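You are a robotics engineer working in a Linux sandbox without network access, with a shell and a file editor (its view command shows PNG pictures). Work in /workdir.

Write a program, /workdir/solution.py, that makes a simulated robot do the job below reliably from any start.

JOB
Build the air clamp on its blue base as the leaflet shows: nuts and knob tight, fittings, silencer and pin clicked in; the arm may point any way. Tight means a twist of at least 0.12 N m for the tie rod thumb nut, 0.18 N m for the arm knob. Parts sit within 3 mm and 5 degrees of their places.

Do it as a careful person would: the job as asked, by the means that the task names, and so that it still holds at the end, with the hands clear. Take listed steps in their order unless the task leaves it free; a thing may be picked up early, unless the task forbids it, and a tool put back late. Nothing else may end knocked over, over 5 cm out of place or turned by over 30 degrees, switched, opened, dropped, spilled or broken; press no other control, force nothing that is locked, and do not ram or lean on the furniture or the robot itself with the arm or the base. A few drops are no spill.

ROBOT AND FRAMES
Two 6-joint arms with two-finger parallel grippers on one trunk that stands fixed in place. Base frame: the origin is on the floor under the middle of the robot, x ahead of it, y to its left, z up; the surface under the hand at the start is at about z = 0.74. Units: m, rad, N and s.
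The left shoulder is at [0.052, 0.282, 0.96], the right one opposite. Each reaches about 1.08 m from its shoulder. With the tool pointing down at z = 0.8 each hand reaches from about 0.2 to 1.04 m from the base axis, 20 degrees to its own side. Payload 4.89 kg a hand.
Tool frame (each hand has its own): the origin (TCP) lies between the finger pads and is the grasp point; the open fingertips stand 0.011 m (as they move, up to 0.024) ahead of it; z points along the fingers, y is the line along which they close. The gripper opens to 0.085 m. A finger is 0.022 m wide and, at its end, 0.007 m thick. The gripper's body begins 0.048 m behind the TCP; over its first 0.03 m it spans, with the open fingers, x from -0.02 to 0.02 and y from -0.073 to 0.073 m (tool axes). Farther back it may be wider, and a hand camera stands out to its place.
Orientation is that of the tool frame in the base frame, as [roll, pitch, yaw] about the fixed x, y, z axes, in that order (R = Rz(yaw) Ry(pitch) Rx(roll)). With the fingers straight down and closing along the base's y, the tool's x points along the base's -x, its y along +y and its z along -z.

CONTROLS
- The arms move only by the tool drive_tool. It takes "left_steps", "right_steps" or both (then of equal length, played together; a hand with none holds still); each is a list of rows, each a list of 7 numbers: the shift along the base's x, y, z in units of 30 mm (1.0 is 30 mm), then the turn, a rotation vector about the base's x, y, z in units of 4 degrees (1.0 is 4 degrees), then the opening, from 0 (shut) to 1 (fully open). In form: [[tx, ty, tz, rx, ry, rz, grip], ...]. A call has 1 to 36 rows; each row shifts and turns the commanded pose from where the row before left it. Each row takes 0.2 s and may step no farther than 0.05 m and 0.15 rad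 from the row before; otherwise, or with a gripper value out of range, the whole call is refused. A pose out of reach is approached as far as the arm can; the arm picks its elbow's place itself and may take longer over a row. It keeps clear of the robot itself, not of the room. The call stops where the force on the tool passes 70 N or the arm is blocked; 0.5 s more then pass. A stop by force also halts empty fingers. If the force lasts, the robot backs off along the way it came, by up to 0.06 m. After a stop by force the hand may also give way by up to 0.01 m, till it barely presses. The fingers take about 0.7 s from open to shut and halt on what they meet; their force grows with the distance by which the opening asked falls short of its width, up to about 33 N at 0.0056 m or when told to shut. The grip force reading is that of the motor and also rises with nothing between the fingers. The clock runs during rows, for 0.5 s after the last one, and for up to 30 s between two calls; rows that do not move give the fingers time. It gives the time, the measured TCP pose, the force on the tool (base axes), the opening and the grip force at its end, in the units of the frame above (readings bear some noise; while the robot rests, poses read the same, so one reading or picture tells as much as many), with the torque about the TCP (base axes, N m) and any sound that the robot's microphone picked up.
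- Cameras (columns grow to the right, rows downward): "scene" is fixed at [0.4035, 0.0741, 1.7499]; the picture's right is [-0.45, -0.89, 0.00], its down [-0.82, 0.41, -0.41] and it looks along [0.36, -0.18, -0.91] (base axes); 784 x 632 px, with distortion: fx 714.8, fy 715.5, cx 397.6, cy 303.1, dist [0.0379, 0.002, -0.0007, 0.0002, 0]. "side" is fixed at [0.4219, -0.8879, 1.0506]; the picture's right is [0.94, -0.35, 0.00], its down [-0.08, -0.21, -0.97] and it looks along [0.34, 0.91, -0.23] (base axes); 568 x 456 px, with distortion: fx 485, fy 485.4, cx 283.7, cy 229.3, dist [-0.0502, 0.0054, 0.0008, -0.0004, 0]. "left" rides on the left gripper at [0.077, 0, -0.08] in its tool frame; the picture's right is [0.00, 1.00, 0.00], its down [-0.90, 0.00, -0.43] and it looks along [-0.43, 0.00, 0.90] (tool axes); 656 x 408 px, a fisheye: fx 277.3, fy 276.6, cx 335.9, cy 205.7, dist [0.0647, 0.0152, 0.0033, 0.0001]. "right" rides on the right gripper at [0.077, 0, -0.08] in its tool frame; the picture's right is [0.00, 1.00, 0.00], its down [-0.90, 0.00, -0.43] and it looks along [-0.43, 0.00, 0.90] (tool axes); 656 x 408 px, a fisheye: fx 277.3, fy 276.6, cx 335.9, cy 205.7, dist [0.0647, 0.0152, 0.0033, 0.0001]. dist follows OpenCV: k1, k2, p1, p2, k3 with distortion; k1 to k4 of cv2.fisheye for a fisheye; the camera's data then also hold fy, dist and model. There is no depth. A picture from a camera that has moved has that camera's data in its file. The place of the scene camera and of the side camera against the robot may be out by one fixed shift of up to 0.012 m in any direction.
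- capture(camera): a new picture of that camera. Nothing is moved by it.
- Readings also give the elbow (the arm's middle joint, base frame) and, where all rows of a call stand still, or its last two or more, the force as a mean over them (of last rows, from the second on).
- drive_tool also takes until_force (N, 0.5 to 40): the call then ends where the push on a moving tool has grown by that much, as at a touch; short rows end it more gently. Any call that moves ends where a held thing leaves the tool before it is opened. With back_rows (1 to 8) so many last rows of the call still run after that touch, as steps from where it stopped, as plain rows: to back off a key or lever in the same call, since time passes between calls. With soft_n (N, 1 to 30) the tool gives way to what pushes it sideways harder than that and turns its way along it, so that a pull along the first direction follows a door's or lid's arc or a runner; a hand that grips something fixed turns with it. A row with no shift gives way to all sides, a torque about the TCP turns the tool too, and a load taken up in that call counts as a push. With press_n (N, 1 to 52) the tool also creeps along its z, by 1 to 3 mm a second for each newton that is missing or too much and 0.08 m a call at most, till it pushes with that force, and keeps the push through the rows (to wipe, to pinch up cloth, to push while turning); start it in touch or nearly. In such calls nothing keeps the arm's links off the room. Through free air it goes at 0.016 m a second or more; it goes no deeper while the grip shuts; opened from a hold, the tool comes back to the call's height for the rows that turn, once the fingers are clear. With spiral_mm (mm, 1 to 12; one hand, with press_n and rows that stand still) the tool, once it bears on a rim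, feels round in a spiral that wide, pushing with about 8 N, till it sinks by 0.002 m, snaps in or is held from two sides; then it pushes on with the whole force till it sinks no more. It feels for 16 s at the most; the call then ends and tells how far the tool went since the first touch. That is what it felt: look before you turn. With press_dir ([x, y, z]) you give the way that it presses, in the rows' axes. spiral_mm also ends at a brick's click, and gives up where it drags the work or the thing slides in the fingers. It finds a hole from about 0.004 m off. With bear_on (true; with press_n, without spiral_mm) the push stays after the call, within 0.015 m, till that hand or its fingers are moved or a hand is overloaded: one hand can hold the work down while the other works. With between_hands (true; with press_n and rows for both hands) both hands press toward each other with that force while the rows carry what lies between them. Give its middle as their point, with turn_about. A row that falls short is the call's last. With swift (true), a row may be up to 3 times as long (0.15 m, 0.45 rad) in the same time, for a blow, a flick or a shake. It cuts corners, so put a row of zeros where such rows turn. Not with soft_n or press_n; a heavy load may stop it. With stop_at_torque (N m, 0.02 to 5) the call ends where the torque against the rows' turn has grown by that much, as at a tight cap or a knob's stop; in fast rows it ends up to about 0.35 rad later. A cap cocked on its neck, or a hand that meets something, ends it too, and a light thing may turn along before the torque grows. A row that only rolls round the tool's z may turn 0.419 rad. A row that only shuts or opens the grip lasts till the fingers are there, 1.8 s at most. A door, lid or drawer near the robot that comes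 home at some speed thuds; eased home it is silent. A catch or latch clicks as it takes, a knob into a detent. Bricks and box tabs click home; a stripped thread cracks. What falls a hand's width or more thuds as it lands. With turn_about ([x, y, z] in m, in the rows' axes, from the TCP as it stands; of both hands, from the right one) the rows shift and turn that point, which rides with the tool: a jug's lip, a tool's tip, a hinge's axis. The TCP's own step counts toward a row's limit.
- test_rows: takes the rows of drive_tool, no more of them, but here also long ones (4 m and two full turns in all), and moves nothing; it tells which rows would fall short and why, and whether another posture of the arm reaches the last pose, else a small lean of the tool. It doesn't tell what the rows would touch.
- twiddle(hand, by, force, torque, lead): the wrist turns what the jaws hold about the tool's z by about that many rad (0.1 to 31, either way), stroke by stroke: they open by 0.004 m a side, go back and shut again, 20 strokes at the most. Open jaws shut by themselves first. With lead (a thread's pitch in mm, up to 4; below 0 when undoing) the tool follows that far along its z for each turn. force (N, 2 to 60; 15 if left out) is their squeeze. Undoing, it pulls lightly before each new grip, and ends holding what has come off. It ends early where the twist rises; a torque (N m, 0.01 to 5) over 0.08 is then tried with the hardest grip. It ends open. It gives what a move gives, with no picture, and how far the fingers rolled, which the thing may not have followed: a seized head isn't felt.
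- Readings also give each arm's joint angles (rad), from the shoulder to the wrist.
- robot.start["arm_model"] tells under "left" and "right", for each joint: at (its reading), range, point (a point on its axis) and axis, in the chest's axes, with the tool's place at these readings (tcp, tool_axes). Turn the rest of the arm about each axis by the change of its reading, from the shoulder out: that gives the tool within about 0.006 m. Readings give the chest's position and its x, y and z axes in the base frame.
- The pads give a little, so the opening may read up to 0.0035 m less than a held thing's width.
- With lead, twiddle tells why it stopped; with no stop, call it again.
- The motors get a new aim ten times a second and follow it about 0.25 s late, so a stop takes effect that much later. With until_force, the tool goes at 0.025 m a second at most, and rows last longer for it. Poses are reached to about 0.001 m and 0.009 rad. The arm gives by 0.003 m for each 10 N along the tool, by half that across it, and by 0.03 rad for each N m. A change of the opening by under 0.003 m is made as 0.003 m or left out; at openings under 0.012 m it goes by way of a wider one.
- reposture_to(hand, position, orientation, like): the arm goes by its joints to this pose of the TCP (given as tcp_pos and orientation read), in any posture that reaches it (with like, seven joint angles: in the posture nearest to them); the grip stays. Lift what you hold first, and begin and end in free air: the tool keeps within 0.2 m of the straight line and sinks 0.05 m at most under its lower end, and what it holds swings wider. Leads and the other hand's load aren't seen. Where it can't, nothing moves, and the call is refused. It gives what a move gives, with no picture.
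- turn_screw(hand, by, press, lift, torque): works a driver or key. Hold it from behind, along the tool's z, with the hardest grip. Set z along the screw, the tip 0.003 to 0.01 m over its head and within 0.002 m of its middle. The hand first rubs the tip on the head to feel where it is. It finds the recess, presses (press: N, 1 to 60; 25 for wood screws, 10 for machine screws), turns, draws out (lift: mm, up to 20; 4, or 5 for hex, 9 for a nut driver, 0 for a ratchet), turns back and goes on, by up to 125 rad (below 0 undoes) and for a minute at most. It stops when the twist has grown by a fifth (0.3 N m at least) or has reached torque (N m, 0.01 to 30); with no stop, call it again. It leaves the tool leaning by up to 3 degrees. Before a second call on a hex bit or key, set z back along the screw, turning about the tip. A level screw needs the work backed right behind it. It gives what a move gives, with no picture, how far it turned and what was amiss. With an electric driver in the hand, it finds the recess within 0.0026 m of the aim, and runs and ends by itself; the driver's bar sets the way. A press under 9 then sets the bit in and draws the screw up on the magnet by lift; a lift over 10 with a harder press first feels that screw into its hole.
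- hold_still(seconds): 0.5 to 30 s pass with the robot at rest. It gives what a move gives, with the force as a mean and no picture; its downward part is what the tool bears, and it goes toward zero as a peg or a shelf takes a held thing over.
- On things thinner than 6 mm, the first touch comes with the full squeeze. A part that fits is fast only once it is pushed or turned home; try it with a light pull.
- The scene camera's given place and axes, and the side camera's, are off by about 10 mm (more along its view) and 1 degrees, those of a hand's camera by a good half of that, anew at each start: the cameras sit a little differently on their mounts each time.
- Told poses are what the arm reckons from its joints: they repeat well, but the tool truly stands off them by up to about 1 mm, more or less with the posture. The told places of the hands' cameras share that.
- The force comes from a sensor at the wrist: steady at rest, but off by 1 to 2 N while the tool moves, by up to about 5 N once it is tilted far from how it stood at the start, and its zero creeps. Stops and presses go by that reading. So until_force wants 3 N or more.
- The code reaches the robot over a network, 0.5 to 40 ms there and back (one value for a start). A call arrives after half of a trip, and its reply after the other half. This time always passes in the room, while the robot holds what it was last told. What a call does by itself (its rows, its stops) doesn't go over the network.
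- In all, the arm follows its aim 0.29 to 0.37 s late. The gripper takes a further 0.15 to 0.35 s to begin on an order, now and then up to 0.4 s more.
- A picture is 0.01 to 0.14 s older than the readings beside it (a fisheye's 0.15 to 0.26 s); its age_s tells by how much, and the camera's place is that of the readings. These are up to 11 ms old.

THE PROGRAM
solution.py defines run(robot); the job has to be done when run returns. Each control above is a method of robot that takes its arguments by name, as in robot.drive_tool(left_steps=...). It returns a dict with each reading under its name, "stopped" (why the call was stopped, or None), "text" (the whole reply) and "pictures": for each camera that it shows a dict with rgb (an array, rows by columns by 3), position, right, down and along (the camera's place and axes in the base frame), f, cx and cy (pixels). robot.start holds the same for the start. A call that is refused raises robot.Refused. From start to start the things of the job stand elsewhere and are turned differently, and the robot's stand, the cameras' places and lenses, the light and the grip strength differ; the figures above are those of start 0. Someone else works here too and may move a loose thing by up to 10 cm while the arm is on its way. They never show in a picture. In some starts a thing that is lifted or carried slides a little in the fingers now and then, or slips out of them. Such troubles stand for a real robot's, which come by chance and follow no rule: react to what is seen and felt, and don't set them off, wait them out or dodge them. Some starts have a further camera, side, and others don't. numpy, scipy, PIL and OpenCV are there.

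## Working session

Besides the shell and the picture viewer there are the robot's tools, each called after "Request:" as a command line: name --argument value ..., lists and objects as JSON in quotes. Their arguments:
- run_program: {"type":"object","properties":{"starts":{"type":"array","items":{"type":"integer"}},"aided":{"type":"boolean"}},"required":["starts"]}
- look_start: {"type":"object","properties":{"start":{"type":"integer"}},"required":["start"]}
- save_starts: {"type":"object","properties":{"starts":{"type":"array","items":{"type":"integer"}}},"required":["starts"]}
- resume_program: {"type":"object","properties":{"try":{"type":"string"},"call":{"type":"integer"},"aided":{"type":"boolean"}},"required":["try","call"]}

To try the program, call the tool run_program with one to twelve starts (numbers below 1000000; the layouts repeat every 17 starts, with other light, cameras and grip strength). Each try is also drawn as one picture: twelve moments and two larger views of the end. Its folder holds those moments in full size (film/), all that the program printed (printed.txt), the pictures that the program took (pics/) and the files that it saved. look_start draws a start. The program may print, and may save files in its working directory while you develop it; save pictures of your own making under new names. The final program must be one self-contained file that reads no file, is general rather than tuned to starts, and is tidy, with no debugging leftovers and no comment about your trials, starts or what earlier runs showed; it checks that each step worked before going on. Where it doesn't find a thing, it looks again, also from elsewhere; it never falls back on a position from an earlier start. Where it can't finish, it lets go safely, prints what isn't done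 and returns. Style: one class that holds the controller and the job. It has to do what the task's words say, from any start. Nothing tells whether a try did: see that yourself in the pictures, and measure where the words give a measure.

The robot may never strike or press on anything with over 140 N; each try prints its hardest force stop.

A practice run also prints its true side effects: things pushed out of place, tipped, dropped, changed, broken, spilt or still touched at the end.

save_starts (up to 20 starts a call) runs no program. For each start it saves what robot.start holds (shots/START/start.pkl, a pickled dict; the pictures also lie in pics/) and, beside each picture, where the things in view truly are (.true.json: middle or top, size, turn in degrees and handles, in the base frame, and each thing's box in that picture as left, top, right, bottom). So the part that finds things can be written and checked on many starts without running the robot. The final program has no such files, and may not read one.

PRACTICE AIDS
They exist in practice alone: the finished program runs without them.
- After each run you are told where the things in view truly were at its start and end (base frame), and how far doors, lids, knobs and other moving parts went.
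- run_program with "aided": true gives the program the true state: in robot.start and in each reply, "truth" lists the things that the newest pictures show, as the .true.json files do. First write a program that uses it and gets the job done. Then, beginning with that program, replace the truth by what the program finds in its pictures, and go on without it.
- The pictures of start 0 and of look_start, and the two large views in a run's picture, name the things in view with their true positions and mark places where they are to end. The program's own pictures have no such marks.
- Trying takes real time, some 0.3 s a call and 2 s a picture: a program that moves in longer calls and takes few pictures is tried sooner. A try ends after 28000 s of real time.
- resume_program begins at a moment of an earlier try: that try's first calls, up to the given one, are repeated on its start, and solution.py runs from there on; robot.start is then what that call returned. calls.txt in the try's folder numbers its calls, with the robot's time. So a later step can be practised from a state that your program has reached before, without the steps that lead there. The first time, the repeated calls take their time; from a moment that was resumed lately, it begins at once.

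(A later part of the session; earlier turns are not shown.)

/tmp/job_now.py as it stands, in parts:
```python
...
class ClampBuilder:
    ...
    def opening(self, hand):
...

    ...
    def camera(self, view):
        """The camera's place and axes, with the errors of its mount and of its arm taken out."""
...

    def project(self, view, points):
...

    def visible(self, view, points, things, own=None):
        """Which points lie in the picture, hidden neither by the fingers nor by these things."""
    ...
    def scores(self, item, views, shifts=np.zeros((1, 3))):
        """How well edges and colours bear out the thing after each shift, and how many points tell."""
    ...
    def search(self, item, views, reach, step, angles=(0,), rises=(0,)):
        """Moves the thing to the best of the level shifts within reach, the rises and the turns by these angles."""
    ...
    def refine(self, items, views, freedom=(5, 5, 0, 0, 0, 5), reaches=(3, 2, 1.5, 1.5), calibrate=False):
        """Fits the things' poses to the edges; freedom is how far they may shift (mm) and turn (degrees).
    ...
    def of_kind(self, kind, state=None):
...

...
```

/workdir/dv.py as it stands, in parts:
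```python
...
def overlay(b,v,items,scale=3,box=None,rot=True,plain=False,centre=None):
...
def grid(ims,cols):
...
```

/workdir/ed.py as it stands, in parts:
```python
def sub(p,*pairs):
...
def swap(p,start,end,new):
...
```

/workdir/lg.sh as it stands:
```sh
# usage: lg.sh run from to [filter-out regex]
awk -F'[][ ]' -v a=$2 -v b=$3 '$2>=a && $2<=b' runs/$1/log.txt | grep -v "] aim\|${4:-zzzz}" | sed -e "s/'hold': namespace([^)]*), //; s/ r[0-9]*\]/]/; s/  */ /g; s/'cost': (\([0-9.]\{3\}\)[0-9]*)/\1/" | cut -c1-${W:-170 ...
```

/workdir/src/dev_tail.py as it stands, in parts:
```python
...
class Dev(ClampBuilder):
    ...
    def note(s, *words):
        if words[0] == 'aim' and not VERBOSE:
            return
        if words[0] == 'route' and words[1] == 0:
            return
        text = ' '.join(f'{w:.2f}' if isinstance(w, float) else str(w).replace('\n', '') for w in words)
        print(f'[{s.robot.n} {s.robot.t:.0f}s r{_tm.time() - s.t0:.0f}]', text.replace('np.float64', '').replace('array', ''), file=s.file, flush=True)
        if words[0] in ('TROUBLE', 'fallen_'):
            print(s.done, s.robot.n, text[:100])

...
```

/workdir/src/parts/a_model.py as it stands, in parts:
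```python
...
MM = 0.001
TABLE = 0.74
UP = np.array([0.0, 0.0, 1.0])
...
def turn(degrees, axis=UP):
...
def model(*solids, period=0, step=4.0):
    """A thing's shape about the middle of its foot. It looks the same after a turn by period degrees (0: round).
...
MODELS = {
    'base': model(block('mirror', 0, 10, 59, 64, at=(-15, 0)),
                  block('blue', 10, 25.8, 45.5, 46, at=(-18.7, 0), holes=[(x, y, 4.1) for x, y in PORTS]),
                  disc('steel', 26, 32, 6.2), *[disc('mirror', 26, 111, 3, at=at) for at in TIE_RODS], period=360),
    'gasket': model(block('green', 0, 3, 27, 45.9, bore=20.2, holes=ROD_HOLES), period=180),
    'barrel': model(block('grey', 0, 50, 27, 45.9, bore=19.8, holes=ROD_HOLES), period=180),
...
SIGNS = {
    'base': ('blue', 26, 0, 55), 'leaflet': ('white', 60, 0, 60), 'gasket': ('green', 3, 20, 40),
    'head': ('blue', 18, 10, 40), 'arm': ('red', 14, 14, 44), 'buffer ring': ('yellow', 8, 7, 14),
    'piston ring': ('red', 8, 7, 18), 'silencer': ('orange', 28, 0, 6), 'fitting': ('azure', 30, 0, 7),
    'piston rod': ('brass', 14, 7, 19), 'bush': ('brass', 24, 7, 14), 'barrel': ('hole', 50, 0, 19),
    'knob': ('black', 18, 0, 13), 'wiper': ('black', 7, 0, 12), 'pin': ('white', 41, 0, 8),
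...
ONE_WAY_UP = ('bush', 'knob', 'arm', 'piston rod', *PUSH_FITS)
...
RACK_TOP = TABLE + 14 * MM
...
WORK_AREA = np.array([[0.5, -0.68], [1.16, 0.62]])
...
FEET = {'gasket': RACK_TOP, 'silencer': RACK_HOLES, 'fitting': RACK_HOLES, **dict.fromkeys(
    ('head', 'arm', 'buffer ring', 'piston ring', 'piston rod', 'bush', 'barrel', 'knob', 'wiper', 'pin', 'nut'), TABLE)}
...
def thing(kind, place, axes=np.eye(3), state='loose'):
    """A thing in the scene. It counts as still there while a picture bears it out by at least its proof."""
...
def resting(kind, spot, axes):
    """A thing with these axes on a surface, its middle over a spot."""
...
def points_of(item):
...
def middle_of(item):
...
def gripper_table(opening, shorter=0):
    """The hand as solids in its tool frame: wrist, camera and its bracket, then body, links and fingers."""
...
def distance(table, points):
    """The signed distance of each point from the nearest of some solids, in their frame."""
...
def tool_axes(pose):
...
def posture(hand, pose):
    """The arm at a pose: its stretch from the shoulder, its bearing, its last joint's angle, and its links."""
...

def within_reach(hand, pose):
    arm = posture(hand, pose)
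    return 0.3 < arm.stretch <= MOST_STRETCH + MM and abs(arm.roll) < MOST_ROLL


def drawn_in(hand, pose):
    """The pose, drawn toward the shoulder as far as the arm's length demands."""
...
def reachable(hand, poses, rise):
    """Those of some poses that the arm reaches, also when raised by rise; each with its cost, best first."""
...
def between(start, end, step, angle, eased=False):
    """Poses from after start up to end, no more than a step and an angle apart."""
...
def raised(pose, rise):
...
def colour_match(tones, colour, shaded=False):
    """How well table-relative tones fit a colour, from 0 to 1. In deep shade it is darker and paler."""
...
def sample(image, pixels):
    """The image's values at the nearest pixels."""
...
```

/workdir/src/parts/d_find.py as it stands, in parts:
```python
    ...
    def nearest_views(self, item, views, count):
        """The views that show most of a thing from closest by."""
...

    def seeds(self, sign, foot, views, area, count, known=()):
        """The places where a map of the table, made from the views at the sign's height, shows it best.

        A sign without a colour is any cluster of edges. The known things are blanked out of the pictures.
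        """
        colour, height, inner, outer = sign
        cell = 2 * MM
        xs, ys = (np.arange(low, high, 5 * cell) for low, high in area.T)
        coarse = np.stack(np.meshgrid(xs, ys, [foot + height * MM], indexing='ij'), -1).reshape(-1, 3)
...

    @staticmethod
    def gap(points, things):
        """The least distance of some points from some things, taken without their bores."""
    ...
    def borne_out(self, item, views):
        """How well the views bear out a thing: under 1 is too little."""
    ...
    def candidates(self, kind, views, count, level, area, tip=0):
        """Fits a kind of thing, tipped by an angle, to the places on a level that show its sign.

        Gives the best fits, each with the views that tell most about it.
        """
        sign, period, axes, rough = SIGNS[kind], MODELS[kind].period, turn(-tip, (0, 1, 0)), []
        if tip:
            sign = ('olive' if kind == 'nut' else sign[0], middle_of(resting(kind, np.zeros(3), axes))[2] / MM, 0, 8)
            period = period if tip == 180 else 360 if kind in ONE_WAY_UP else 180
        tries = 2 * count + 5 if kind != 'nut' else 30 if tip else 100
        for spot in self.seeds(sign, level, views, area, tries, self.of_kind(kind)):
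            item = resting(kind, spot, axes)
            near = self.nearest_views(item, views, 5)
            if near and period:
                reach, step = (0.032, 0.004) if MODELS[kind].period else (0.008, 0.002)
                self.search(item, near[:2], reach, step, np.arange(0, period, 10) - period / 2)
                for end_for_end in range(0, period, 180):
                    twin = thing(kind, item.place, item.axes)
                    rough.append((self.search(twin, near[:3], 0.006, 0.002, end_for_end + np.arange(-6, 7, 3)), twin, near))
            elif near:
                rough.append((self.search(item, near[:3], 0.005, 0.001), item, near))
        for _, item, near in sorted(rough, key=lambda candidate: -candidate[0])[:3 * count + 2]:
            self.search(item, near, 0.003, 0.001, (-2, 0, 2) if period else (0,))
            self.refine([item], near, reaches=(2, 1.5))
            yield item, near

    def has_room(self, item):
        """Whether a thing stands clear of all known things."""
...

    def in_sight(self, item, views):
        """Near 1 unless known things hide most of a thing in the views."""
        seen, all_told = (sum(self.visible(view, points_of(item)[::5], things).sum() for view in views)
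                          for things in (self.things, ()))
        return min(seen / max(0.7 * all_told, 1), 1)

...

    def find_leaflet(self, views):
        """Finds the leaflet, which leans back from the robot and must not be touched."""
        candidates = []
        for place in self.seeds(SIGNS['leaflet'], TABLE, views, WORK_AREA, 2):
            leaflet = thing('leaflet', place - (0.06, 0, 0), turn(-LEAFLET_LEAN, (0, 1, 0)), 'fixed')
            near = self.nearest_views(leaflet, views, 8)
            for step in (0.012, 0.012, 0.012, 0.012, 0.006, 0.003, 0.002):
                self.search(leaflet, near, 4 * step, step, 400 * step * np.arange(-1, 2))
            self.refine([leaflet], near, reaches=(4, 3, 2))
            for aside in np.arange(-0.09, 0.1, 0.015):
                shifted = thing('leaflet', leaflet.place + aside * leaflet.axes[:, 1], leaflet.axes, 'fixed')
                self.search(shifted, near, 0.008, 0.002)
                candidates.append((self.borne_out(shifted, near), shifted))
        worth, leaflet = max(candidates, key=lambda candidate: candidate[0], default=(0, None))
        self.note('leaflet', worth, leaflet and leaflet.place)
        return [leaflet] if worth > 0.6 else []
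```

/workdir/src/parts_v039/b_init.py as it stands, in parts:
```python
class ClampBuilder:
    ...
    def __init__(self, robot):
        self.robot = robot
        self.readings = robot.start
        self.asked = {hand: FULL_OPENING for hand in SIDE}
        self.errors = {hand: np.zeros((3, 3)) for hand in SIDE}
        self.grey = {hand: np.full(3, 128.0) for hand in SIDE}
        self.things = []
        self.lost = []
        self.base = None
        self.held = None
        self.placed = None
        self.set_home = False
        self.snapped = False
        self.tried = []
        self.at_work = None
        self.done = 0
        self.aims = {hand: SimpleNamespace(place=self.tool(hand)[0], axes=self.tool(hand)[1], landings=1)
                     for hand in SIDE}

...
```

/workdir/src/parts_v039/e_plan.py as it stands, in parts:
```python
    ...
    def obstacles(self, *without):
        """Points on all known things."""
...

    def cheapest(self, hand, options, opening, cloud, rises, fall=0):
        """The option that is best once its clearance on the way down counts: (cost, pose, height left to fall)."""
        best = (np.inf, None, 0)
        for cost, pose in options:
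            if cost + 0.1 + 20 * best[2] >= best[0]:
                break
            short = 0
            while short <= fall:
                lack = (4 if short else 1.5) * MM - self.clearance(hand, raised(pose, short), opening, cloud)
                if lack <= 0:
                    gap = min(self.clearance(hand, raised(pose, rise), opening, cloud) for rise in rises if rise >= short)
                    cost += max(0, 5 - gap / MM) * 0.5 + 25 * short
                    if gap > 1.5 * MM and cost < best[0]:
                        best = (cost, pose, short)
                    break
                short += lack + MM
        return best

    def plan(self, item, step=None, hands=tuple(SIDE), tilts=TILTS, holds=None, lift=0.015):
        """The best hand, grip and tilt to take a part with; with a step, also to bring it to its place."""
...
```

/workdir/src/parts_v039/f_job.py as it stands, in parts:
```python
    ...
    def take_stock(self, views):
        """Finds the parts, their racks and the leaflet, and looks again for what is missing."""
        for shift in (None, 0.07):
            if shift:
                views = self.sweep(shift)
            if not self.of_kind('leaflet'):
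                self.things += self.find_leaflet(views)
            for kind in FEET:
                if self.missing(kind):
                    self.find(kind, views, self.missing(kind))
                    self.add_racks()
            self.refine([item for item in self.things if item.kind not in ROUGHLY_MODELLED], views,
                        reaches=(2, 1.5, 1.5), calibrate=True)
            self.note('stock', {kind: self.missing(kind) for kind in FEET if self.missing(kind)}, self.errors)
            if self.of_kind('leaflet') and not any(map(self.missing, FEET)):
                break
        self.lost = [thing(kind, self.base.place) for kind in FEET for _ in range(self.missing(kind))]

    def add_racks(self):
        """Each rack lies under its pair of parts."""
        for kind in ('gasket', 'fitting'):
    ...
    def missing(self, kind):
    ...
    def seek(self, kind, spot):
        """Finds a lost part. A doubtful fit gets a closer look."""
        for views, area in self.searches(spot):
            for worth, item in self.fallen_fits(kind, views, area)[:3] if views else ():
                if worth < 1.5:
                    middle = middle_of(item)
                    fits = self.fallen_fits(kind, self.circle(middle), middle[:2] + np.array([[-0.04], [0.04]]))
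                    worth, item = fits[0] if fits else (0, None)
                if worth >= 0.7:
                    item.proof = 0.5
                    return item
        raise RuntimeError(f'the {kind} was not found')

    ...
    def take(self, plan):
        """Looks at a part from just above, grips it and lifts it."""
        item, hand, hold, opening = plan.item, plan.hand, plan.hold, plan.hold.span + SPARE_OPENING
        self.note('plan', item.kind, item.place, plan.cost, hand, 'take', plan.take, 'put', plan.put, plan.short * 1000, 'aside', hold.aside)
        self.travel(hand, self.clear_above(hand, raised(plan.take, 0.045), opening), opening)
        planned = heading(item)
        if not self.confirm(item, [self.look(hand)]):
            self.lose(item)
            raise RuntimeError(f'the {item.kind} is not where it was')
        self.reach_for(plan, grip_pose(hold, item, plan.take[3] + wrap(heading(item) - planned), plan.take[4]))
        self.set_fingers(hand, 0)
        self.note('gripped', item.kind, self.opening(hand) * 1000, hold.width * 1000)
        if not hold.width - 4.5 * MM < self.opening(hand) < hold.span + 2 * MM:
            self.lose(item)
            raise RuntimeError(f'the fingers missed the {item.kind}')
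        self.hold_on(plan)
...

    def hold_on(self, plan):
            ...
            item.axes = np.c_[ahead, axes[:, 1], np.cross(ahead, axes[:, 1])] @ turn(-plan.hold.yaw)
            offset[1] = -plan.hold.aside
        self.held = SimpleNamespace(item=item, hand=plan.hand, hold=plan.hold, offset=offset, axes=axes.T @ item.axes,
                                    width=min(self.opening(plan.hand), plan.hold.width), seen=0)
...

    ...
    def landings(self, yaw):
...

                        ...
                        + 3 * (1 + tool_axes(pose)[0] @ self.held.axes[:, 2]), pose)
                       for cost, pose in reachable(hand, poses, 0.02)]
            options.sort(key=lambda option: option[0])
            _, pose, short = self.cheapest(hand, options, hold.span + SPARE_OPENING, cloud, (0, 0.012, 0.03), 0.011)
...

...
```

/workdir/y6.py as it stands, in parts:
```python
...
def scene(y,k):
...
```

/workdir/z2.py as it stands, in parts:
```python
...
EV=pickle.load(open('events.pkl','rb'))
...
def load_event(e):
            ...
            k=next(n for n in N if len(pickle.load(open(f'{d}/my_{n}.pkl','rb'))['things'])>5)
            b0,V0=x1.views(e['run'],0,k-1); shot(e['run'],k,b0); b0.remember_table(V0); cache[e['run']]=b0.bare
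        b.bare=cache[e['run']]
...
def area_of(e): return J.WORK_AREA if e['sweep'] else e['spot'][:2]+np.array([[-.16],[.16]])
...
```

```bash
cd /workdir; python - <<'E'
from ed import *
swap('d_find.py',"    def seeds(self, sign","    @staticmethod\n    def gap",'''    def covered(self, view, things):
        """Which of a picture's pixels lie on these things."""
        mask = np.zeros(view.usable.shape, np.uint8)
        for item in things:
            if self.visible(view, points_of(item)[::20], ()).any():
                cv2.fillConvexPoly(mask, cv2.convexHull(self.project(view, points_of(item)).astype(np.int32)), 1)
        return mask > 0

    def remember_table(self, views):
        """Keeps pictures with the loose parts blanked out, to tell a lost part from what has always been there."""
        for view in views:
            mask = self.covered(view, [item for item in self.things if item.state == 'loose'])
            view.tones[mask], view.edges[mask] = 9, 0
        self.bare = views

    def chart(self, sign, foot, views, area, known=()):
        """A map in cells of 2 mm of how well the views show a sign over a level, but for the known things."""
        colour, height, inner, outer = sign
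        xs, ys = (np.arange(low, high, 10 * MM) for low, high in area.T)
        coarse = np.stack(np.meshgrid(xs, ys, [foot + height * MM], indexing='ij'), -1).reshape(-1, 3)
        total, weights = np.zeros((2, 5 * len(xs), 5 * len(ys)))
        for view in views:
            rays = self.camera(view)[0] - coarse
            length = np.linalg.norm(rays, axis=1)
            weight = (np.maximum(rays[:, 2], 0) / length) ** 6 / length ** 4
            close = length < 0.6
            weight[close] *= self.visible(view, coarse[close], ())
            layers = np.c_[self.project(view, coarse), weight * close].reshape(len(xs), len(ys), 3)
            layers = cv2.resize(layers.astype(np.float32), None, fx=5, fy=5)
            match = colour_match(sample(view.tones, layers), colour) * ~sample(self.covered(view, known), layers)
            total += layers[..., 2] * match
            weights += layers[..., 2]
        span = np.arange(-(outer + 6) // 2, (outer + 6) // 2 + 1) * 2.0
        radius = np.hypot(*np.meshgrid(span, span))
        inside = (radius >= inner) & (radius <= outer)
        around = ~inside & (radius <= outer + 6)
        return cv2.filter2D(total / (weights + 1), -1, inside / inside.sum() - around / around.sum())

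    def seeds(self, sign, foot, views, area, count, known=()):
        """The free places on a level that show a sign best, and better than the bare table does."""
        fit = self.chart(sign, foot, views, area, known)
        fit -= cv2.dilate(self.chart(sign, foot, self.bare, area).clip(0), np.ones((3, 3)))
        peaks = np.argwhere((fit == cv2.dilate(fit, np.ones((sign[3] // 2 + 5,) * 2))) & (fit > 0.04))
        peaks = peaks[np.argsort(-fit[tuple(peaks.T)])]
        places = np.c_[area[0] + (peaks - 2) * 2 * MM, np.full(len(peaks), foot)]
        free = (place for place in places if self.gap(place + np.outer((4, sign[1]), MM * UP), self.things) > 0)
        return list(itertools.islice(free, count))

''')
sub('b_init.py',"        self.lost = []\n","        self.lost = []\n        self.bare = []\n")
sub('d_find.py',"self.seeds(sign, level, views, area, tries, self.of_kind(kind))","self.seeds(sign, level, views, area, tries, known)",
"        tries = 2 * count + 5 if kind != 'nut' else 30 if tip else 100\n",
"        tries = 2 * count + 5 if kind != 'nut' else 20 if self.bare else 100\n        known = [item for item in self.things if item.kind == kind or (self.bare and item.state == 'loose')]\n")
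swap('d_find.py',"    def in_sight(","    def find_leaflet",'''    def novelty(self, item, views):
        """How well the views bear out a thing that was not there before. It counts less where known things
        hide most of it, or where only one view shows it."""
        seen, all_told = (np.array([self.visible(view, points_of(item)[::5], things).mean() for view in views])
                          for things in (self.things, ()))
        in_sight = min(seen.sum() / max(0.7 * all_told.sum(), 0.1), 1) * (1 if (seen > 0.3).sum() > 1 else 0.5)
        before = self.borne_out(item, self.nearest_views(item, self.bare, 3)) if self.bare else 0
        return in_sight * (self.borne_out(item, views) - max(before, 0))

    def fallen_fits(self, kind, views, area):
        """Fits of a part that may stand, lie or lean, on the table or on something else: (worth, part), best first."""
        tips = [0] + [MODELS[kind].lying] * (not MODELS[kind].period) + [180] * (kind in ONE_WAY_UP)
        anchor, fits = self.anchor(), []
        supports = [other for other in self.things if other.kind != 'leaflet']
        levels = [TABLE, RACK_TOP, TABLE + 0.028] + [points_of(anchor)[:, 2].max()] * (anchor is not self.base)
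        for level, tip in itertools.product(levels, tips):
            for item, near in self.candidates(kind, views, 1, level, area.clip(*WORK_AREA), tip):
                if level == TABLE:
                    fits.append((self.novelty(item, near), thing(kind, item.place, item.axes)))
                self.search(item, near, 0.002, 0.001, rises=MM * np.arange(-8, 9, 2))
                self.refine([item], near, freedom=(5, 5, 5, 8, 8, 5), reaches=(4, 3, 2, 1.5))
                low = points_of(item)[:, 2].min() - TABLE
                if abs(low) < 3 * MM or (low > 0 and self.gap(points_of(item), supports) < 4 * MM):
                    fits.append((0.9 * self.novelty(item, near), item))
        best = []
        for worth, item in sorted(fits, key=lambda fit: -fit[0]):
            apart = all(np.linalg.norm(middle_of(item) - middle_of(other)) > 0.025 for _, other in best)
            if worth > 0.35 and apart and self.has_room(item):
                best.append((worth, item))
        self.note('fallen', kind, [(round(w, 2), (middle_of(i) * 1000).round(), round(np.degrees(np.arccos(i.axes[2, 2].clip(-1, 1))))) for w, i in best[:4]])
        return best

''')
E
sed -i 's/b0.remember_table(V0)/b0.remember_table(V0[:32])/' z2.py
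(python z2.py nut "range(0,104)" > /tmp/b0a.txt 2>&1 &  python z2.py nut "list(range(104,128))+[129,151]" > /tmp/b0b.txt 2>&1; wait); cat /tmp/b0a.txt /tmp/b0b.txt | sed 's/np.float64//g'
```

```text
3 6s12 nut  7s true 0.93   false 
5 6s13 nut  11s true 1.57   false 
8 6s9 nut  10s true 1.98   false 
17 7s12 nut  9s true 2.11   false 
18 7s12 nut  9s true 0.67 [([768, -106, 747], 90)]  false 
19 7s14 nut  7s true 1.72   false 
22 7s18 nut  9s true 2.02   false 
25 8s11 nut  9s true 1.84   false 
26 8s21 nut  12s true 1.38   false 
27 8s23 nut  7s true 1.87   false 
29 8s25 nut  10s true 1.62   false 
62 9s32 nut  11s true 2.32   false 
77 9s34 nut  10s true 2.14   false [(0.66, [897, -121, 762], 93), (0.61, [794, -123, 758], 87)]
78 9s34 nut  13s true 0.67 [([869, -150, 747], 90)]  false 
86 9s35 nut  10s true 1.73   false [((0.75), [748, -183, 751], 99), (0.74, [781, 82, 768], 92)]
87 9s35 nut  10s true 0.00 [([838, -268, 747], 90)] OUT false 
88 9s35 nut S 17s true 0.00 [([838, -268, 747], 90)]  false [((0.85), [899, 63, 768], 91), (0.75, [902, 14, 840], 85)]
89 9s35 nut  8s true 0.00 [([838, -268, 747], 90)] OUT false 
90 9s35 nut  7s true 0.79 [([838, -268, 747], 90)]  false 
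91 9s35 nut  8s true 1.24   false 
92 9s35 nut  8s true 0.98   false 
93 9s35 nut  9s true 1.64   false 
103 9s36 nut  8s true 0.00 [([730, -332, 781], 0)]  false [(1.12, [893, -407, 765], 3)]
104 9s36 nut S 18s true 0.00 [([730, -332, 781], 0)]  false [((1.07), [901, -92, 768], 91), (0.79, [582, -53, 754], 17)]
105 9s36 nut  10s true 1.49   false 
106 9s36 nut  6s true 0.00 [([730, -332, 781], 0)] OUT false 
107 9s36 nut S 20s true 0.00 [([730, -332, 781], 0)]  false [((1.05), [901, -110, 771], 91), ((0.84), [901, -70, 773], 91)]
108 9s36 nut  6s true 0.00 [([730, -332, 781], 0)] OUT false 
109 9s36 nut  5s true 0.00 [([730, -332, 781], 0)] OUT false 
110 9s36 nut  5s true 0.00 [([730, -332, 781], 0)] OUT false 
111 9s36 nut  7s true 0.00 [([730, -332, 781], 0)] OUT false 
112 9s36 nut  5s true 0.00 [([730, -332, 781], 0)] OUT false 
116 9s37 nut  7s true 1.02   false 
117 9s37 nut  9s true 1.32  OUT false [(0.7, [746, -301, 769], 98), (0.51, [795, -25, 760], 101)]
124 9s38 nut  12s true 1.15   false 
125 9s38 nut  15s true 0.00 [([644, -50, 751], 0)] OUT false 
126 9s38 nut S 21s true 2.29   false [(0.64, [579, -124, 748], 90), ((0.61), [902, -21, 767], 90)]
127 9s38 nut  11s true 0.00 [([391, -39, 7], 90)] OUT false [(0.85, [643, -194, 757], 94), (0.63, [573, -179, 748], 90)]
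129 9s38 nut  11s true 0.89 [([794, 78, 747], 90), ([391, -39, 7], 90)]  false 
151 9s40 nut  10s true 2.31   false 
```

```bash
cd /workdir; cat > z5.py <<'E'
from z2 import *
ims=[]
for i in eval(sys.argv[1]):
    e=EV[i]; b,V=load_event(e); c=np.array(e['truth'][0][0]); tip=e['truth'][0][1]
    sign=('olive',7.75,0,8) if tip else J.SIGNS['nut']; level=J.TABLE if c[2]<.76 else J.TABLE+.028
    known=[t for t in b.things if t.state=='loose']
    S=b.seeds(sign,level,V,area_of(e).clip(*J.WORK_AREA),100,known); d=[np.linalg.norm((s-c)[:2])*1000 for s in S]
    print(i,'seed rank',np.argmin(d),len(S),min(d))
    it=J.resting('nut',np.r_[c[:2],level],J.turn(-tip,(0,1,0))); near=b.nearest_views(it,V,5)
    print(b.search(it,near,.004,.001,np.arange(0,180,6) if tip else (0,),(0,) if tip else (0,.002,.004))); b.refine([it],near,reaches=(2,1.5))
    print(J.middle_of(it)*1000,'worth',b.borne_out(it,near),b.novelty(it,near),[np.round(np.r_[b.scores(it,[v])[0],b.scores(it,[v])[1],b.scores(it,[v])[2]],2).tolist() for v in near])
    row=[overlay(b,v,[it],4,(200,200),plain=p) for v in near[:3] for p in (True,False)]
    ims+=row+[np.zeros_like(row[0])]*(6-len(row))
cv2.imwrite('v/a.png',grid(ims,6))
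E
python z5.py "[3,18,78,88,103,129]"
```

```text
3 seed rank 0 8 4.472135954999608
1.0244275244857017
[ 843.863 -306.492  747.75 ] worth 0.909710861485599 0.909710861485599 [[0.29, 0.75, 53.0], [0.39, 0.71, 53.0], [0.36, 0.69, 53.0]]
18 seed rank 1 17 9.000000000000007
1.1026408690465819
[ 767.444 -105.367  747.75 ] worth 1.316372858444754 0.657548608990719 [[0.51, 0.54, 53.0]]
78 seed rank 0 20 6.082762530298225
0.9925594195626565
[ 868.65  -150.403  747.75 ] worth 0.6519280147606998 0.6028781343390869 [[0.4, 0.75, 53.0], [0.0, 0.0, 0.0], [0.11, 0.76, 53.0]]
88 seed rank 1 49 7.211102550928047
1.1190986915024643
[ 838.663 -266.973  747.75 ] worth 1.264084256531604 1.264084256531604 [[0.25, 0.69, 53.0], [0.65, 0.65, 53.0], [0.28, 0.7, 53.0], [0.6, 0.58, 53.0], [0.55, 0.75, 53.0]]
103 seed rank 28 100 12.99999999999996
1.189112110989692
[ 730.76  -332.389  780.9  ] worth 1.5760034617322807 1.5760034617322807 [[0.81, 0.5, 28.0], [0.59, 0.42, 42.0], [0.46, 0.57, 42.0]]
129 seed rank 0 22 4.99999999999999
1.080617670838121
[793.867  77.855 747.75 ] worth 1.0962718214296454 1.0387524973440911 [[0.32, 0.69, 53.0], [0.34, 0.69, 53.0], [0.57, 0.67, 53.0]]
```

View /workdir/v/a.png

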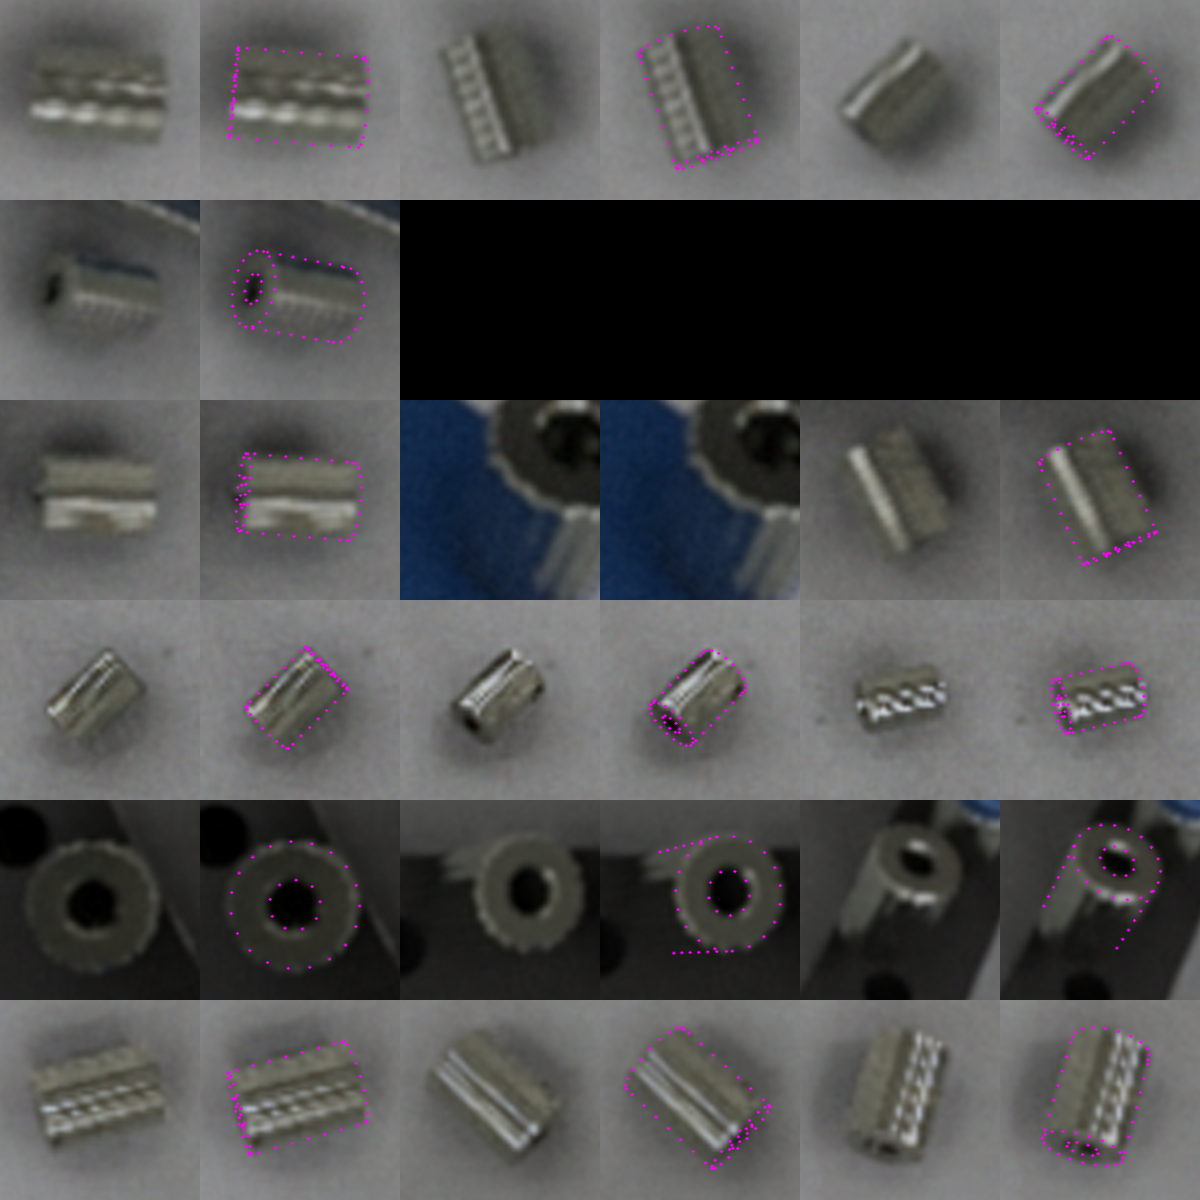

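```bash
cd /workdir; python - <<'E'
from ed import *
swap('d_find.py',"        sign, period, axes, rough = SIGNS","            item = resting(kind, spot, axes)\n",'''        sign, period, axes, rough = SIGNS[kind], MODELS[kind].period, turn(-tip, (0, 1, 0)), []
        if tip or (kind == 'nut' and self.bare):
            sign = ('olive' if kind == 'nut' else sign[0], middle_of(resting(kind, np.zeros(3), axes))[2] / MM, 0, 8)
        if tip % 180:
            period = 360 if kind in ONE_WAY_UP else 180
        tries = 2 * count + 5 if kind != 'nut' else 100 if sign[0] == 'hole' else 15
        known = [item for item in self.things if item.kind == kind or (self.bare and item.state == 'loose')]
        for spot in self.seeds(sign, level, views, area, tries, known):
''')
sub('d_find.py',"else (0.008, 0.002)","else (0.012, 0.002)","""            elif near:
                rough.append(""","""            elif near:
                if self.bare:
                    self.search(item, near[:3], 0.012, 0.002)
                rough.append(""")
E
(python z2.py all "range(0,100)" > /tmp/b0a.txt 2>&1 &  python z2.py all "[i for i in range(100,163) if i not in (106,108,109,110,111,112,128,130,131,132,133,134,135,136,137)]" > /tmp/b0b.txt 2>&1; wait); cat /tmp/b0a.txt /tmp/b0b.txt | sed 's/np.float64//g' | awk '{ok=0; for(i=1;i<=NF;i++) if($i=="true" && $(i+1)>1.3 && $NF=="false") ok=1; if(ok) n++; else print} END{print n,"clean"}'
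```

```text
Still running in the background as job /tmp/bash_jobs.1000/125f0c3ae869 (pid 10530).
```

```bash
cd /workdir; python - <<'E'
from ed import *
sub('f_job.py',"< self.opening(hand) < hold.span + 2 * MM:","< self.opening(hand) < hold.span + (5 if hold.aside else 2) * MM:",
"offset[1] = -plan.hold.aside\n","offset[1] = np.sign(plan.hold.aside) * (self.opening(plan.hand) - plan.hold.width) / 2 - plan.hold.aside\n",
"""                       for cost, pose in reachable(hand, poses, 0.02)]
""","""                       for cost, pose in reachable(hand, poses, 0.02) if link_gap(hand, pose, cloud) > 8 * MM]
""",
"""                if worth < 1.5:
                    middle""","""                if worth < 1.3:
                    middle""",
"""                if worth >= 0.7:
                    item.proof = 0.5
""","""                if worth >= 0.55:
                    item.proof = min(worth / 3, 0.5)
""",
"""        self.lost = [thing(kind, self.base.place) for kind in FEET for _ in range(self.missing(kind))]
""","""        self.lost = [thing(kind, self.base.place) for kind in FEET for _ in range(self.missing(kind))]
        if not self.lost:
            self.remember_table(views)
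""")
swap('e_plan.py',"    @staticmethod\n    def clearance","    def cheapest",'''    @staticmethod
    def clearance(hand, pose, opening, cloud, held=None):
        """The least gap (up to 0.02) that the arm, the hand and what it holds leave to the points and the table.

        The fingertips count as 4 mm shorter, as they are meant to work right over surfaces.
        """
        axes, solids = tool_axes(pose), gripper_table(opening, 4 * MM)
        local = (cloud - pose[:3]) @ axes
        near = local[(abs(local - (0.025, 0, -0.09)) < (0.11, 0.095, 0.135)).all(1)]
        lowest = pose[2] + solids[:, :3] @ axes[2] - solids[:, 3:6] @ abs(axes[2])
        gaps = [0.02, distance(solids, near).min(initial=1), lowest.min() - TABLE + MM, link_gap(hand, pose, cloud)]
        if held:
            local = (local - held.offset) @ held.axes
            reach = held.item.model.radius + held.item.model.height + 0.02
            gaps.append(distance(held.item.model.table, local[(abs(local) < reach).all(1)]).min(initial=1))
            gaps.append((held.item.model.cloud @ held.axes.T + held.offset).dot(axes[2]).min() + pose[2] - TABLE)
        return min(gaps)

    def ways(self, start, goal):
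        """Lists of stations to the goal: up, across and down, the lower ones first.

        A part is kept low until near the goal, so that it would not fall far.
        """
        length = np.linalg.norm((goal - start)[:2])
        for height in np.arange(start[2] + 0.008, goal[2] - 0.04, 0.015) if self.held and length > 0.14 else ():
            first = raised(start, height - start[2])
            foot, top = (goal + (first - goal) * before / length for before in (0.12, 0.08))
            yield [start, first, raised(foot, height - foot[2]), raised(top, goal[2] - top[2]), goal]
        for back, height in itertools.product((0, 0.1), np.arange(min(start[2], goal[2]), 1.1, 0.025)):
            first, last = (raised(pose, max(height - pose[2], 0)) for pose in (start, goal))
            detour = [(first + last) / 2 - (back, 0, 0, 0, 0)] if back else []
            yield [start, first, *detour, last, goal]

    def route(self, hand, goal, opening=None):
        """The first way to the goal that keeps clear of all things."""
        start, cloud = self.pose(hand), self.obstacles(self.held and self.held.item)
        openings = {round(width, 3) for width in (self.opening(hand), opening) if width is not None}
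        best = (-1, None)
        for stations in self.ways(start, goal):
            worst = 0
            for pose in (pose for leg in zip(stations, stations[1:]) for pose in between(*leg, 0.012, 6)):
                pose = drawn_in(hand, pose)
                from_ends = min(np.linalg.norm((pose - end)[:3]) for end in (start, goal))
                gap = min(self.clearance(hand, pose, width, cloud, self.held) for width in openings)
                upright = min(np.linalg.norm((pose - end) * (1, 1, 0, MM, MM)) for end in (start, goal)) < MM
                wanted = 1.5 * MM if upright else min(0.015, 2 * MM + 0.3 * from_ends)
                worst = min(worst, gap - wanted, 0 if within_reach(hand, pose) else -1)
                if worst <= best[0]:
                    break
            if worst > best[0]:
                best = (worst, stations)
            if worst == 0:
                break
        self.note('route', best[0])
        if best[0] < -4 * MM:
            raise RuntimeError(f'the {hand} hand has no free way')
        return best[1]

''')
sub('a_model.py','''def within_reach(hand, pose):''','''def link_gap(hand, pose, cloud):
    """The gap that the arm's links leave to some points and to the table. A touch of theirs would not be felt."""
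    joints = posture(hand, pose).joints
    balls = np.vstack([np.linspace(start, end, count) for start, end, count in zip(joints, joints[1:], (11, 5, 4))])
    high = cloud[cloud[:, 2] > balls[:, 2].min() - 0.07]
    return min(cdist(balls, high).min(initial=1), balls[:, 2].min() - TABLE) - 0.05


def within_reach(hand, pose):''')
E
N=$(grep -n "FORCED DROP fitting" runs/039_start41/log.txt | head -3); echo "$N"; tail -22 runs/039_start41/log.txt | cut -c1-220
```

```text
352:[711 1644s r2447] FORCED DROP fitting 14 25
[828 1996s r2860] route -0.01
[828 1996s r2860] TROUBLE the right hand has no free way
[836 2014s r2872] follow head 3 [ 0.332 -0.843  0.   ] -0.13 2.13
[836 2014s r2876] plan fitting [ 1.021 -0.018  0.748] 9.11 right take [ 1.011 -0.02   0.785  9.78  38.   ] put None 0 aside 0.00
[838 2022s r2883] confirm fitting 0.93 [0.259 0.154 0.   ] -0.15
[838 2022s r2886] route -0.01
[838 2022s r2886] TROUBLE the right hand has no free way
[846 2041s r2899] follow head 3 [ 0.294 -0.846  0.   ] -0.22 2.02
[846 2041s r2903] plan fitting [ 1.021 -0.018  0.748] 9.11 right take [ 1.011 -0.02   0.785  9.78  38.   ] put None 0 aside 0.00
[848 2050s r2909] confirm fitting 1.02 [0.642 0.168 0.   ] -0.06
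[848 2050s r2910] route -0.01
[848 2050s r2910] TROUBLE the right hand has no free way
[856 2067s r2922] follow head 3 [ 0.196 -0.824 -0.   ] 0.08 2.14
[856 2067s r2927] plan fitting [ 1.021 -0.018  0.748] 9.11 right take [ 1.011 -0.02   0.785  9.78  38.   ] put None 0 aside 0.00
[858 2076s r2932] confirm fitting 0.94 [0.841 0.446 0.   ] -0.14
[858 2076s r2934] route -0.01
[858 2076s r2934] TROUBLE the right hand has no free way
[866 2094s r2946] follow head 3 [ 0.187 -0.817 -0.   ] 0.04 2.08
[866 2094s r2950] plan fitting [ 1.021 -0.018  0.748] 9.11 right take [ 1.011 -0.02   0.785  9.78  38.   ] put None 0 aside 0.00
[868 2102s r2955] confirm fitting 0.99 [0.908 0.266 0.   ] -0.21
[868 2102s r2956] route -0.01
[868 2102s r2956] TROUBLE the right hand has no free way
```

```bash
cd /workdir; cat /tmp/bash_jobs.1000/125f0c3ae869/stdout | cut -c1-170; W=230 ./lg.sh 039_start41 711 800 "follow\|route" | head -30
```

```text
3 6s12 nut  6s true 0.93   false 
6 6s14 gasket  4s true 0.86 [([903, 245, 755], 0)]  false 
7 6s15 pin  12s true 0.00 [([858, -46, 748], 91)]  false [(1.11, [847, -51, 747], 91), (0.37, [841, -51, 773], 0)]
10 7s11 buffer ring  2s true 0.00 [([767, 336, 744], 0)]  false 
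11 7s11 buffer ring  2s true 0.00 [([767, 336, 744], 0)]  false 
12 7s11 buffer ring  2s true 0.00 [([767, 336, 744], 0)]  false 
13 7s11 buffer ring  2s true 0.00 [([767, 336, 744], 0)]  false 
14 7s11 buffer ring  2s true 0.00 [([767, 336, 744], 0)]  false 
15 7s11 buffer ring  2s true 0.00 [([767, 336, 744], 0)]  false 
16 7s12 wiper  7s true 2.63   false [(0.93, [741, -435, 772], 87), ((0.5), [739, -371, 767], 91)]
18 7s12 nut  8s true 0.65 [([768, -106, 747], 90)]  false 
20 7s17 pin  11s true 0.00 [] OUT false [(1.4, [968, -84, 773], 0)]
27 8s23 nut  11s true 1.87   false [((0.63), [1047, -339, 771], 2), (0.49, [1084, -327, 748], 90)]
28 8s23 knob  20s true 2.59   false [(0.99, [723, -359, 779], 9), (0.39, [725, -340, 756], 176)]
71 9s33 wiper  9s true 2.76   false [(1.52, [735, -309, 781], 88)]
72 9s33 silencer  7s true 0.00 [] OUT false [(0.58, [773, -232, 747], 90)]
73 9s33 silencer S 22s true 0.00 [] OUT false [(0.66, [773, -233, 747], 90)]
74 9s33 fitting  11s true 0.00 [] OUT false [(1.07, [762, -242, 747], 90), (0.54, [796, -112, 768], 73)]
75 9s33 pin  11s true 0.00 [] OUT false [(1.28, [838, -259, 748], 86)]
77 9s34 nut  13s true 2.14   false [(0.66, [897, -121, 762], 93), (0.61, [794, -123, 758], 87)]
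78 9s34 nut  14s true 0.67 [([869, -150, 747], 90)]  false 
79 9s34 fitting  9s true 0.00 [] OUT false [(0.43, [792, -41, 768], 92)]
80 9s34 fitting S 34s true 0.00 [] OUT false [(0.94, [736, 18, 747], 90), ((0.57), [888, -69, 850], 92)]
81 9s34 pin  10s true 0.00 [] OUT false [(0.42, [952, -81, 773], 0)]
82 9s35 buffer ring  2s true 1.09   false 
85 9s35 wiper  6s true 1.29   false 
86 9s35 nut  11s true 1.73   false [((0.75), [748, -183, 751], 99), (0.74, [781, 82, 768], 92)]
87 9s35 nut  10s true 0.00 [([838, -268, 747], 90)] OUT false 
88 9s35 nut S 22s true 0.38 [([838, -268, 747], 90)]  false [((0.72), [899, 47, 757], 91), ((0.62), [898, 85, 760], 91)]
89 9s35 nut  11s true 0.00 [([838, -268, 747], 90)] OUT false 
90 9s35 nut  8s true 0.79 [([838, -268, 747], 90)]  false 
91 9s35 nut  13s true 1.24   false 
92 9s35 nut  13s true 0.98   false 
97 9s35 silencer  4s true 0.00 [] OUT false [((1.81), [723, -290, 783], 1)]
103 9s36 nut  7s true 0.00 [([730, -332, 781], 0)]  false 
104 9s36 nut S 17s true 1.63   false [((1.22), [901, -74, 778], 91), ((0.99), [901, -107, 776], 91)]
107 9s36 nut S 17s true 1.51   false [((1.1), [901, -96, 762], 91), ((0.85), [901, -71, 773], 91)]
115 9s37 head  2s true 1.05  OUT false 
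116 9s37 nut  5s true 1.02   false 
117 9s37 nut  7s true 1.32  OUT false [(0.7, [746, -301, 769], 98), (0.51, [795, -25, 760], 101)]
119 9s37 silencer  4s true 0.00 [] OUT false [(1.88, [724, -290, 783], 1)]
120 9s37 pin  9s true 0.00 [] OUT false [(1.2, [830, 144, 749], 81)]
124 9s38 nut  9s true 1.15   false [(0.63, [797, -123, 759], 100), (0.62, [739, -65, 763], 5)]
125 9s38 nut  11s true 0.00 [([644, -50, 751], 0)] OUT false 
126 9s38 nut S 19s true 2.29   false [((0.64), [902, -29, 777], 91), ((0.63), [902, -104, 765], 89)]
127 9s38 nut  9s true 0.00 [([391, -39, 7], 90)] OUT false [(0.63, [573, -179, 748], 90), (0.62, [794, -114, 755], 91)]
129 9s38 nut  15s true 0.89 [([794, 78, 747], 90), ([391, -39, 7], 90)]  false 
153 9s40 fitting  22s true 0.00 [] OUT false [(0.85, [781, -279, 747], 90)]
157 9s41 wiper  9s true 2.77   false [(0.76, [483, 111, 752], 90), (0.6, [508, 126, 752], 90)]
159 9s41 silencer  6s true 0.00 [] OUT false [(1.46, [897, -253, 747], 90)]
160 9s41 fitting  15s true 0.00 [] OUT false [((0.44), [843, -10, 847], 92)]
161 9s41 fitting  15s true 0.00 [] OUT false []
162 9s41 fitting S 34s true 0.00 [] OUT false [((0.41), [892, 25, 838], 94)]
69 clean
[711 1644s] FORCED DROP fitting 14 25
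[713 1650s] CALL drive_tool thud
[715 1651s] LOST fitting [0.795 0.007 0.851] []
[715 1651s] TROUBLE the fitting slipped out of the fingers
[723 1668s] fallen fitting [((0.68), ([798., 42., 768.]), 102), (0.49, ([797., 5., 772.]), 101)]
[729 1698s] fallen fitting [(0.54, ([797., 33., 781.]), 90)]
[735 1721s] fallen fitting [((0.77), ([798., 42., 773.]), 102), (0.52, ([797., 6., 776.]), 101), ((0.44), ([843., -10., 846.]), 92)]
[735 1721s] plan fitting [ 0.724 -0.21 0.761] 1.81 left take [ 0.72 -0.208 0.799 -30. 10. ] put [ 0.809 0.075 0.796 -15.031 10. ] 0 aside 0.00
[738 1748s] confirm fitting 1.66 [-0.736 0.397 -0. ] -0.00
[741 1753s] gripped fitting 14.80 15.00
[742 1753s] truth-est None
[742 1753s] slide fitting 0.33 0.73
[745 1761s] truth-est None
[745 1761s] slide fitting 0.33 0.18
[747 1763s] touch fitting [ 0.508 -0.248 0.203] [-0.6, 0.9, 1.1] 0
[751 1773s] top fitting -0.06 left [ 0.814 0.074 0.812 -0.031 0. ]
[752 1776s] press 20 {} 17.90 None False
[753 1777s] pressed [ 0.253 -0.478 -0.256]
[754 1779s] CALL drive_tool snap
[754 1779s] press 26 {} 14.40 snap False
[755 1780s] pressed [-0.047 -0.378 -1.056]
[758 1783s] === STEP 18 fitting MB 341
[758 1783s] plan fitting [0.825 0.041 0.779] 9.88 left take [ 0.79 0.042 0.789 -182.837 -58. ] put None 0 aside 0.00
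[761 1797s] confirm fitting 0.82 [-3.436 -1.74 -0. ] -12.21
[761 1797s] TROUBLE the left hand has no free way
[763 1801s] plan fitting [0.821 0.039 0.779] 6.74 left take [ 0.791 0.046 0.792 -12.21 42. ] put None 0 aside 0.00
[766 1814s] confirm fitting 0.36 [ 5.786 -2.64 -0. ] -13.05
[767 1814s] LOST fitting [0.821 0.039 0.779] []
[767 1814s] TROUBLE the fitting is not where it was
[775 1832s] fallen fitting [((0.41), ([807., 74., 786.]), 11)]
```

```bash
cd /workdir; ls runs/039_start41/ | grep -v "^my_\|^state"; ls runs/039_start41/pics | tail -5; cat > z6.py <<'E'
from z2 import *
ims=[]
for i in eval(sys.argv[1]):
    e=EV[i]; b,V=load_event(e)
    ims+=[overlay(b,v,[],1) for v in V[:3]]
cv2.imwrite('v/a.png',grid(ims,3)[:,:])
E
python z6.py "[160,10]"; python - <<'E'
import cv2,glob
f=sorted(glob.glob('/workdir/runs/039_start41/pics/*scene.png'))[-1]; im=cv2.imread(f); a=cv2.imread('/workdir/v/a.png')
print(f,im.shape,a.shape)
cv2.imwrite('/workdir/v/b.png',cv2.resize(im,None,fx=1.6,fy=1.6,interpolation=cv2.INTER_CUBIC))
E
```

```text
calls.txt
film
film.png
log.txt
pics
printed.txt
solution.py
921_right.png
923_right.json
923_right.png
925_right.json
925_right.png
/workdir/runs/039_start41/pics/822_scene.png (632, 784, 3) (816, 1968, 3)
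```

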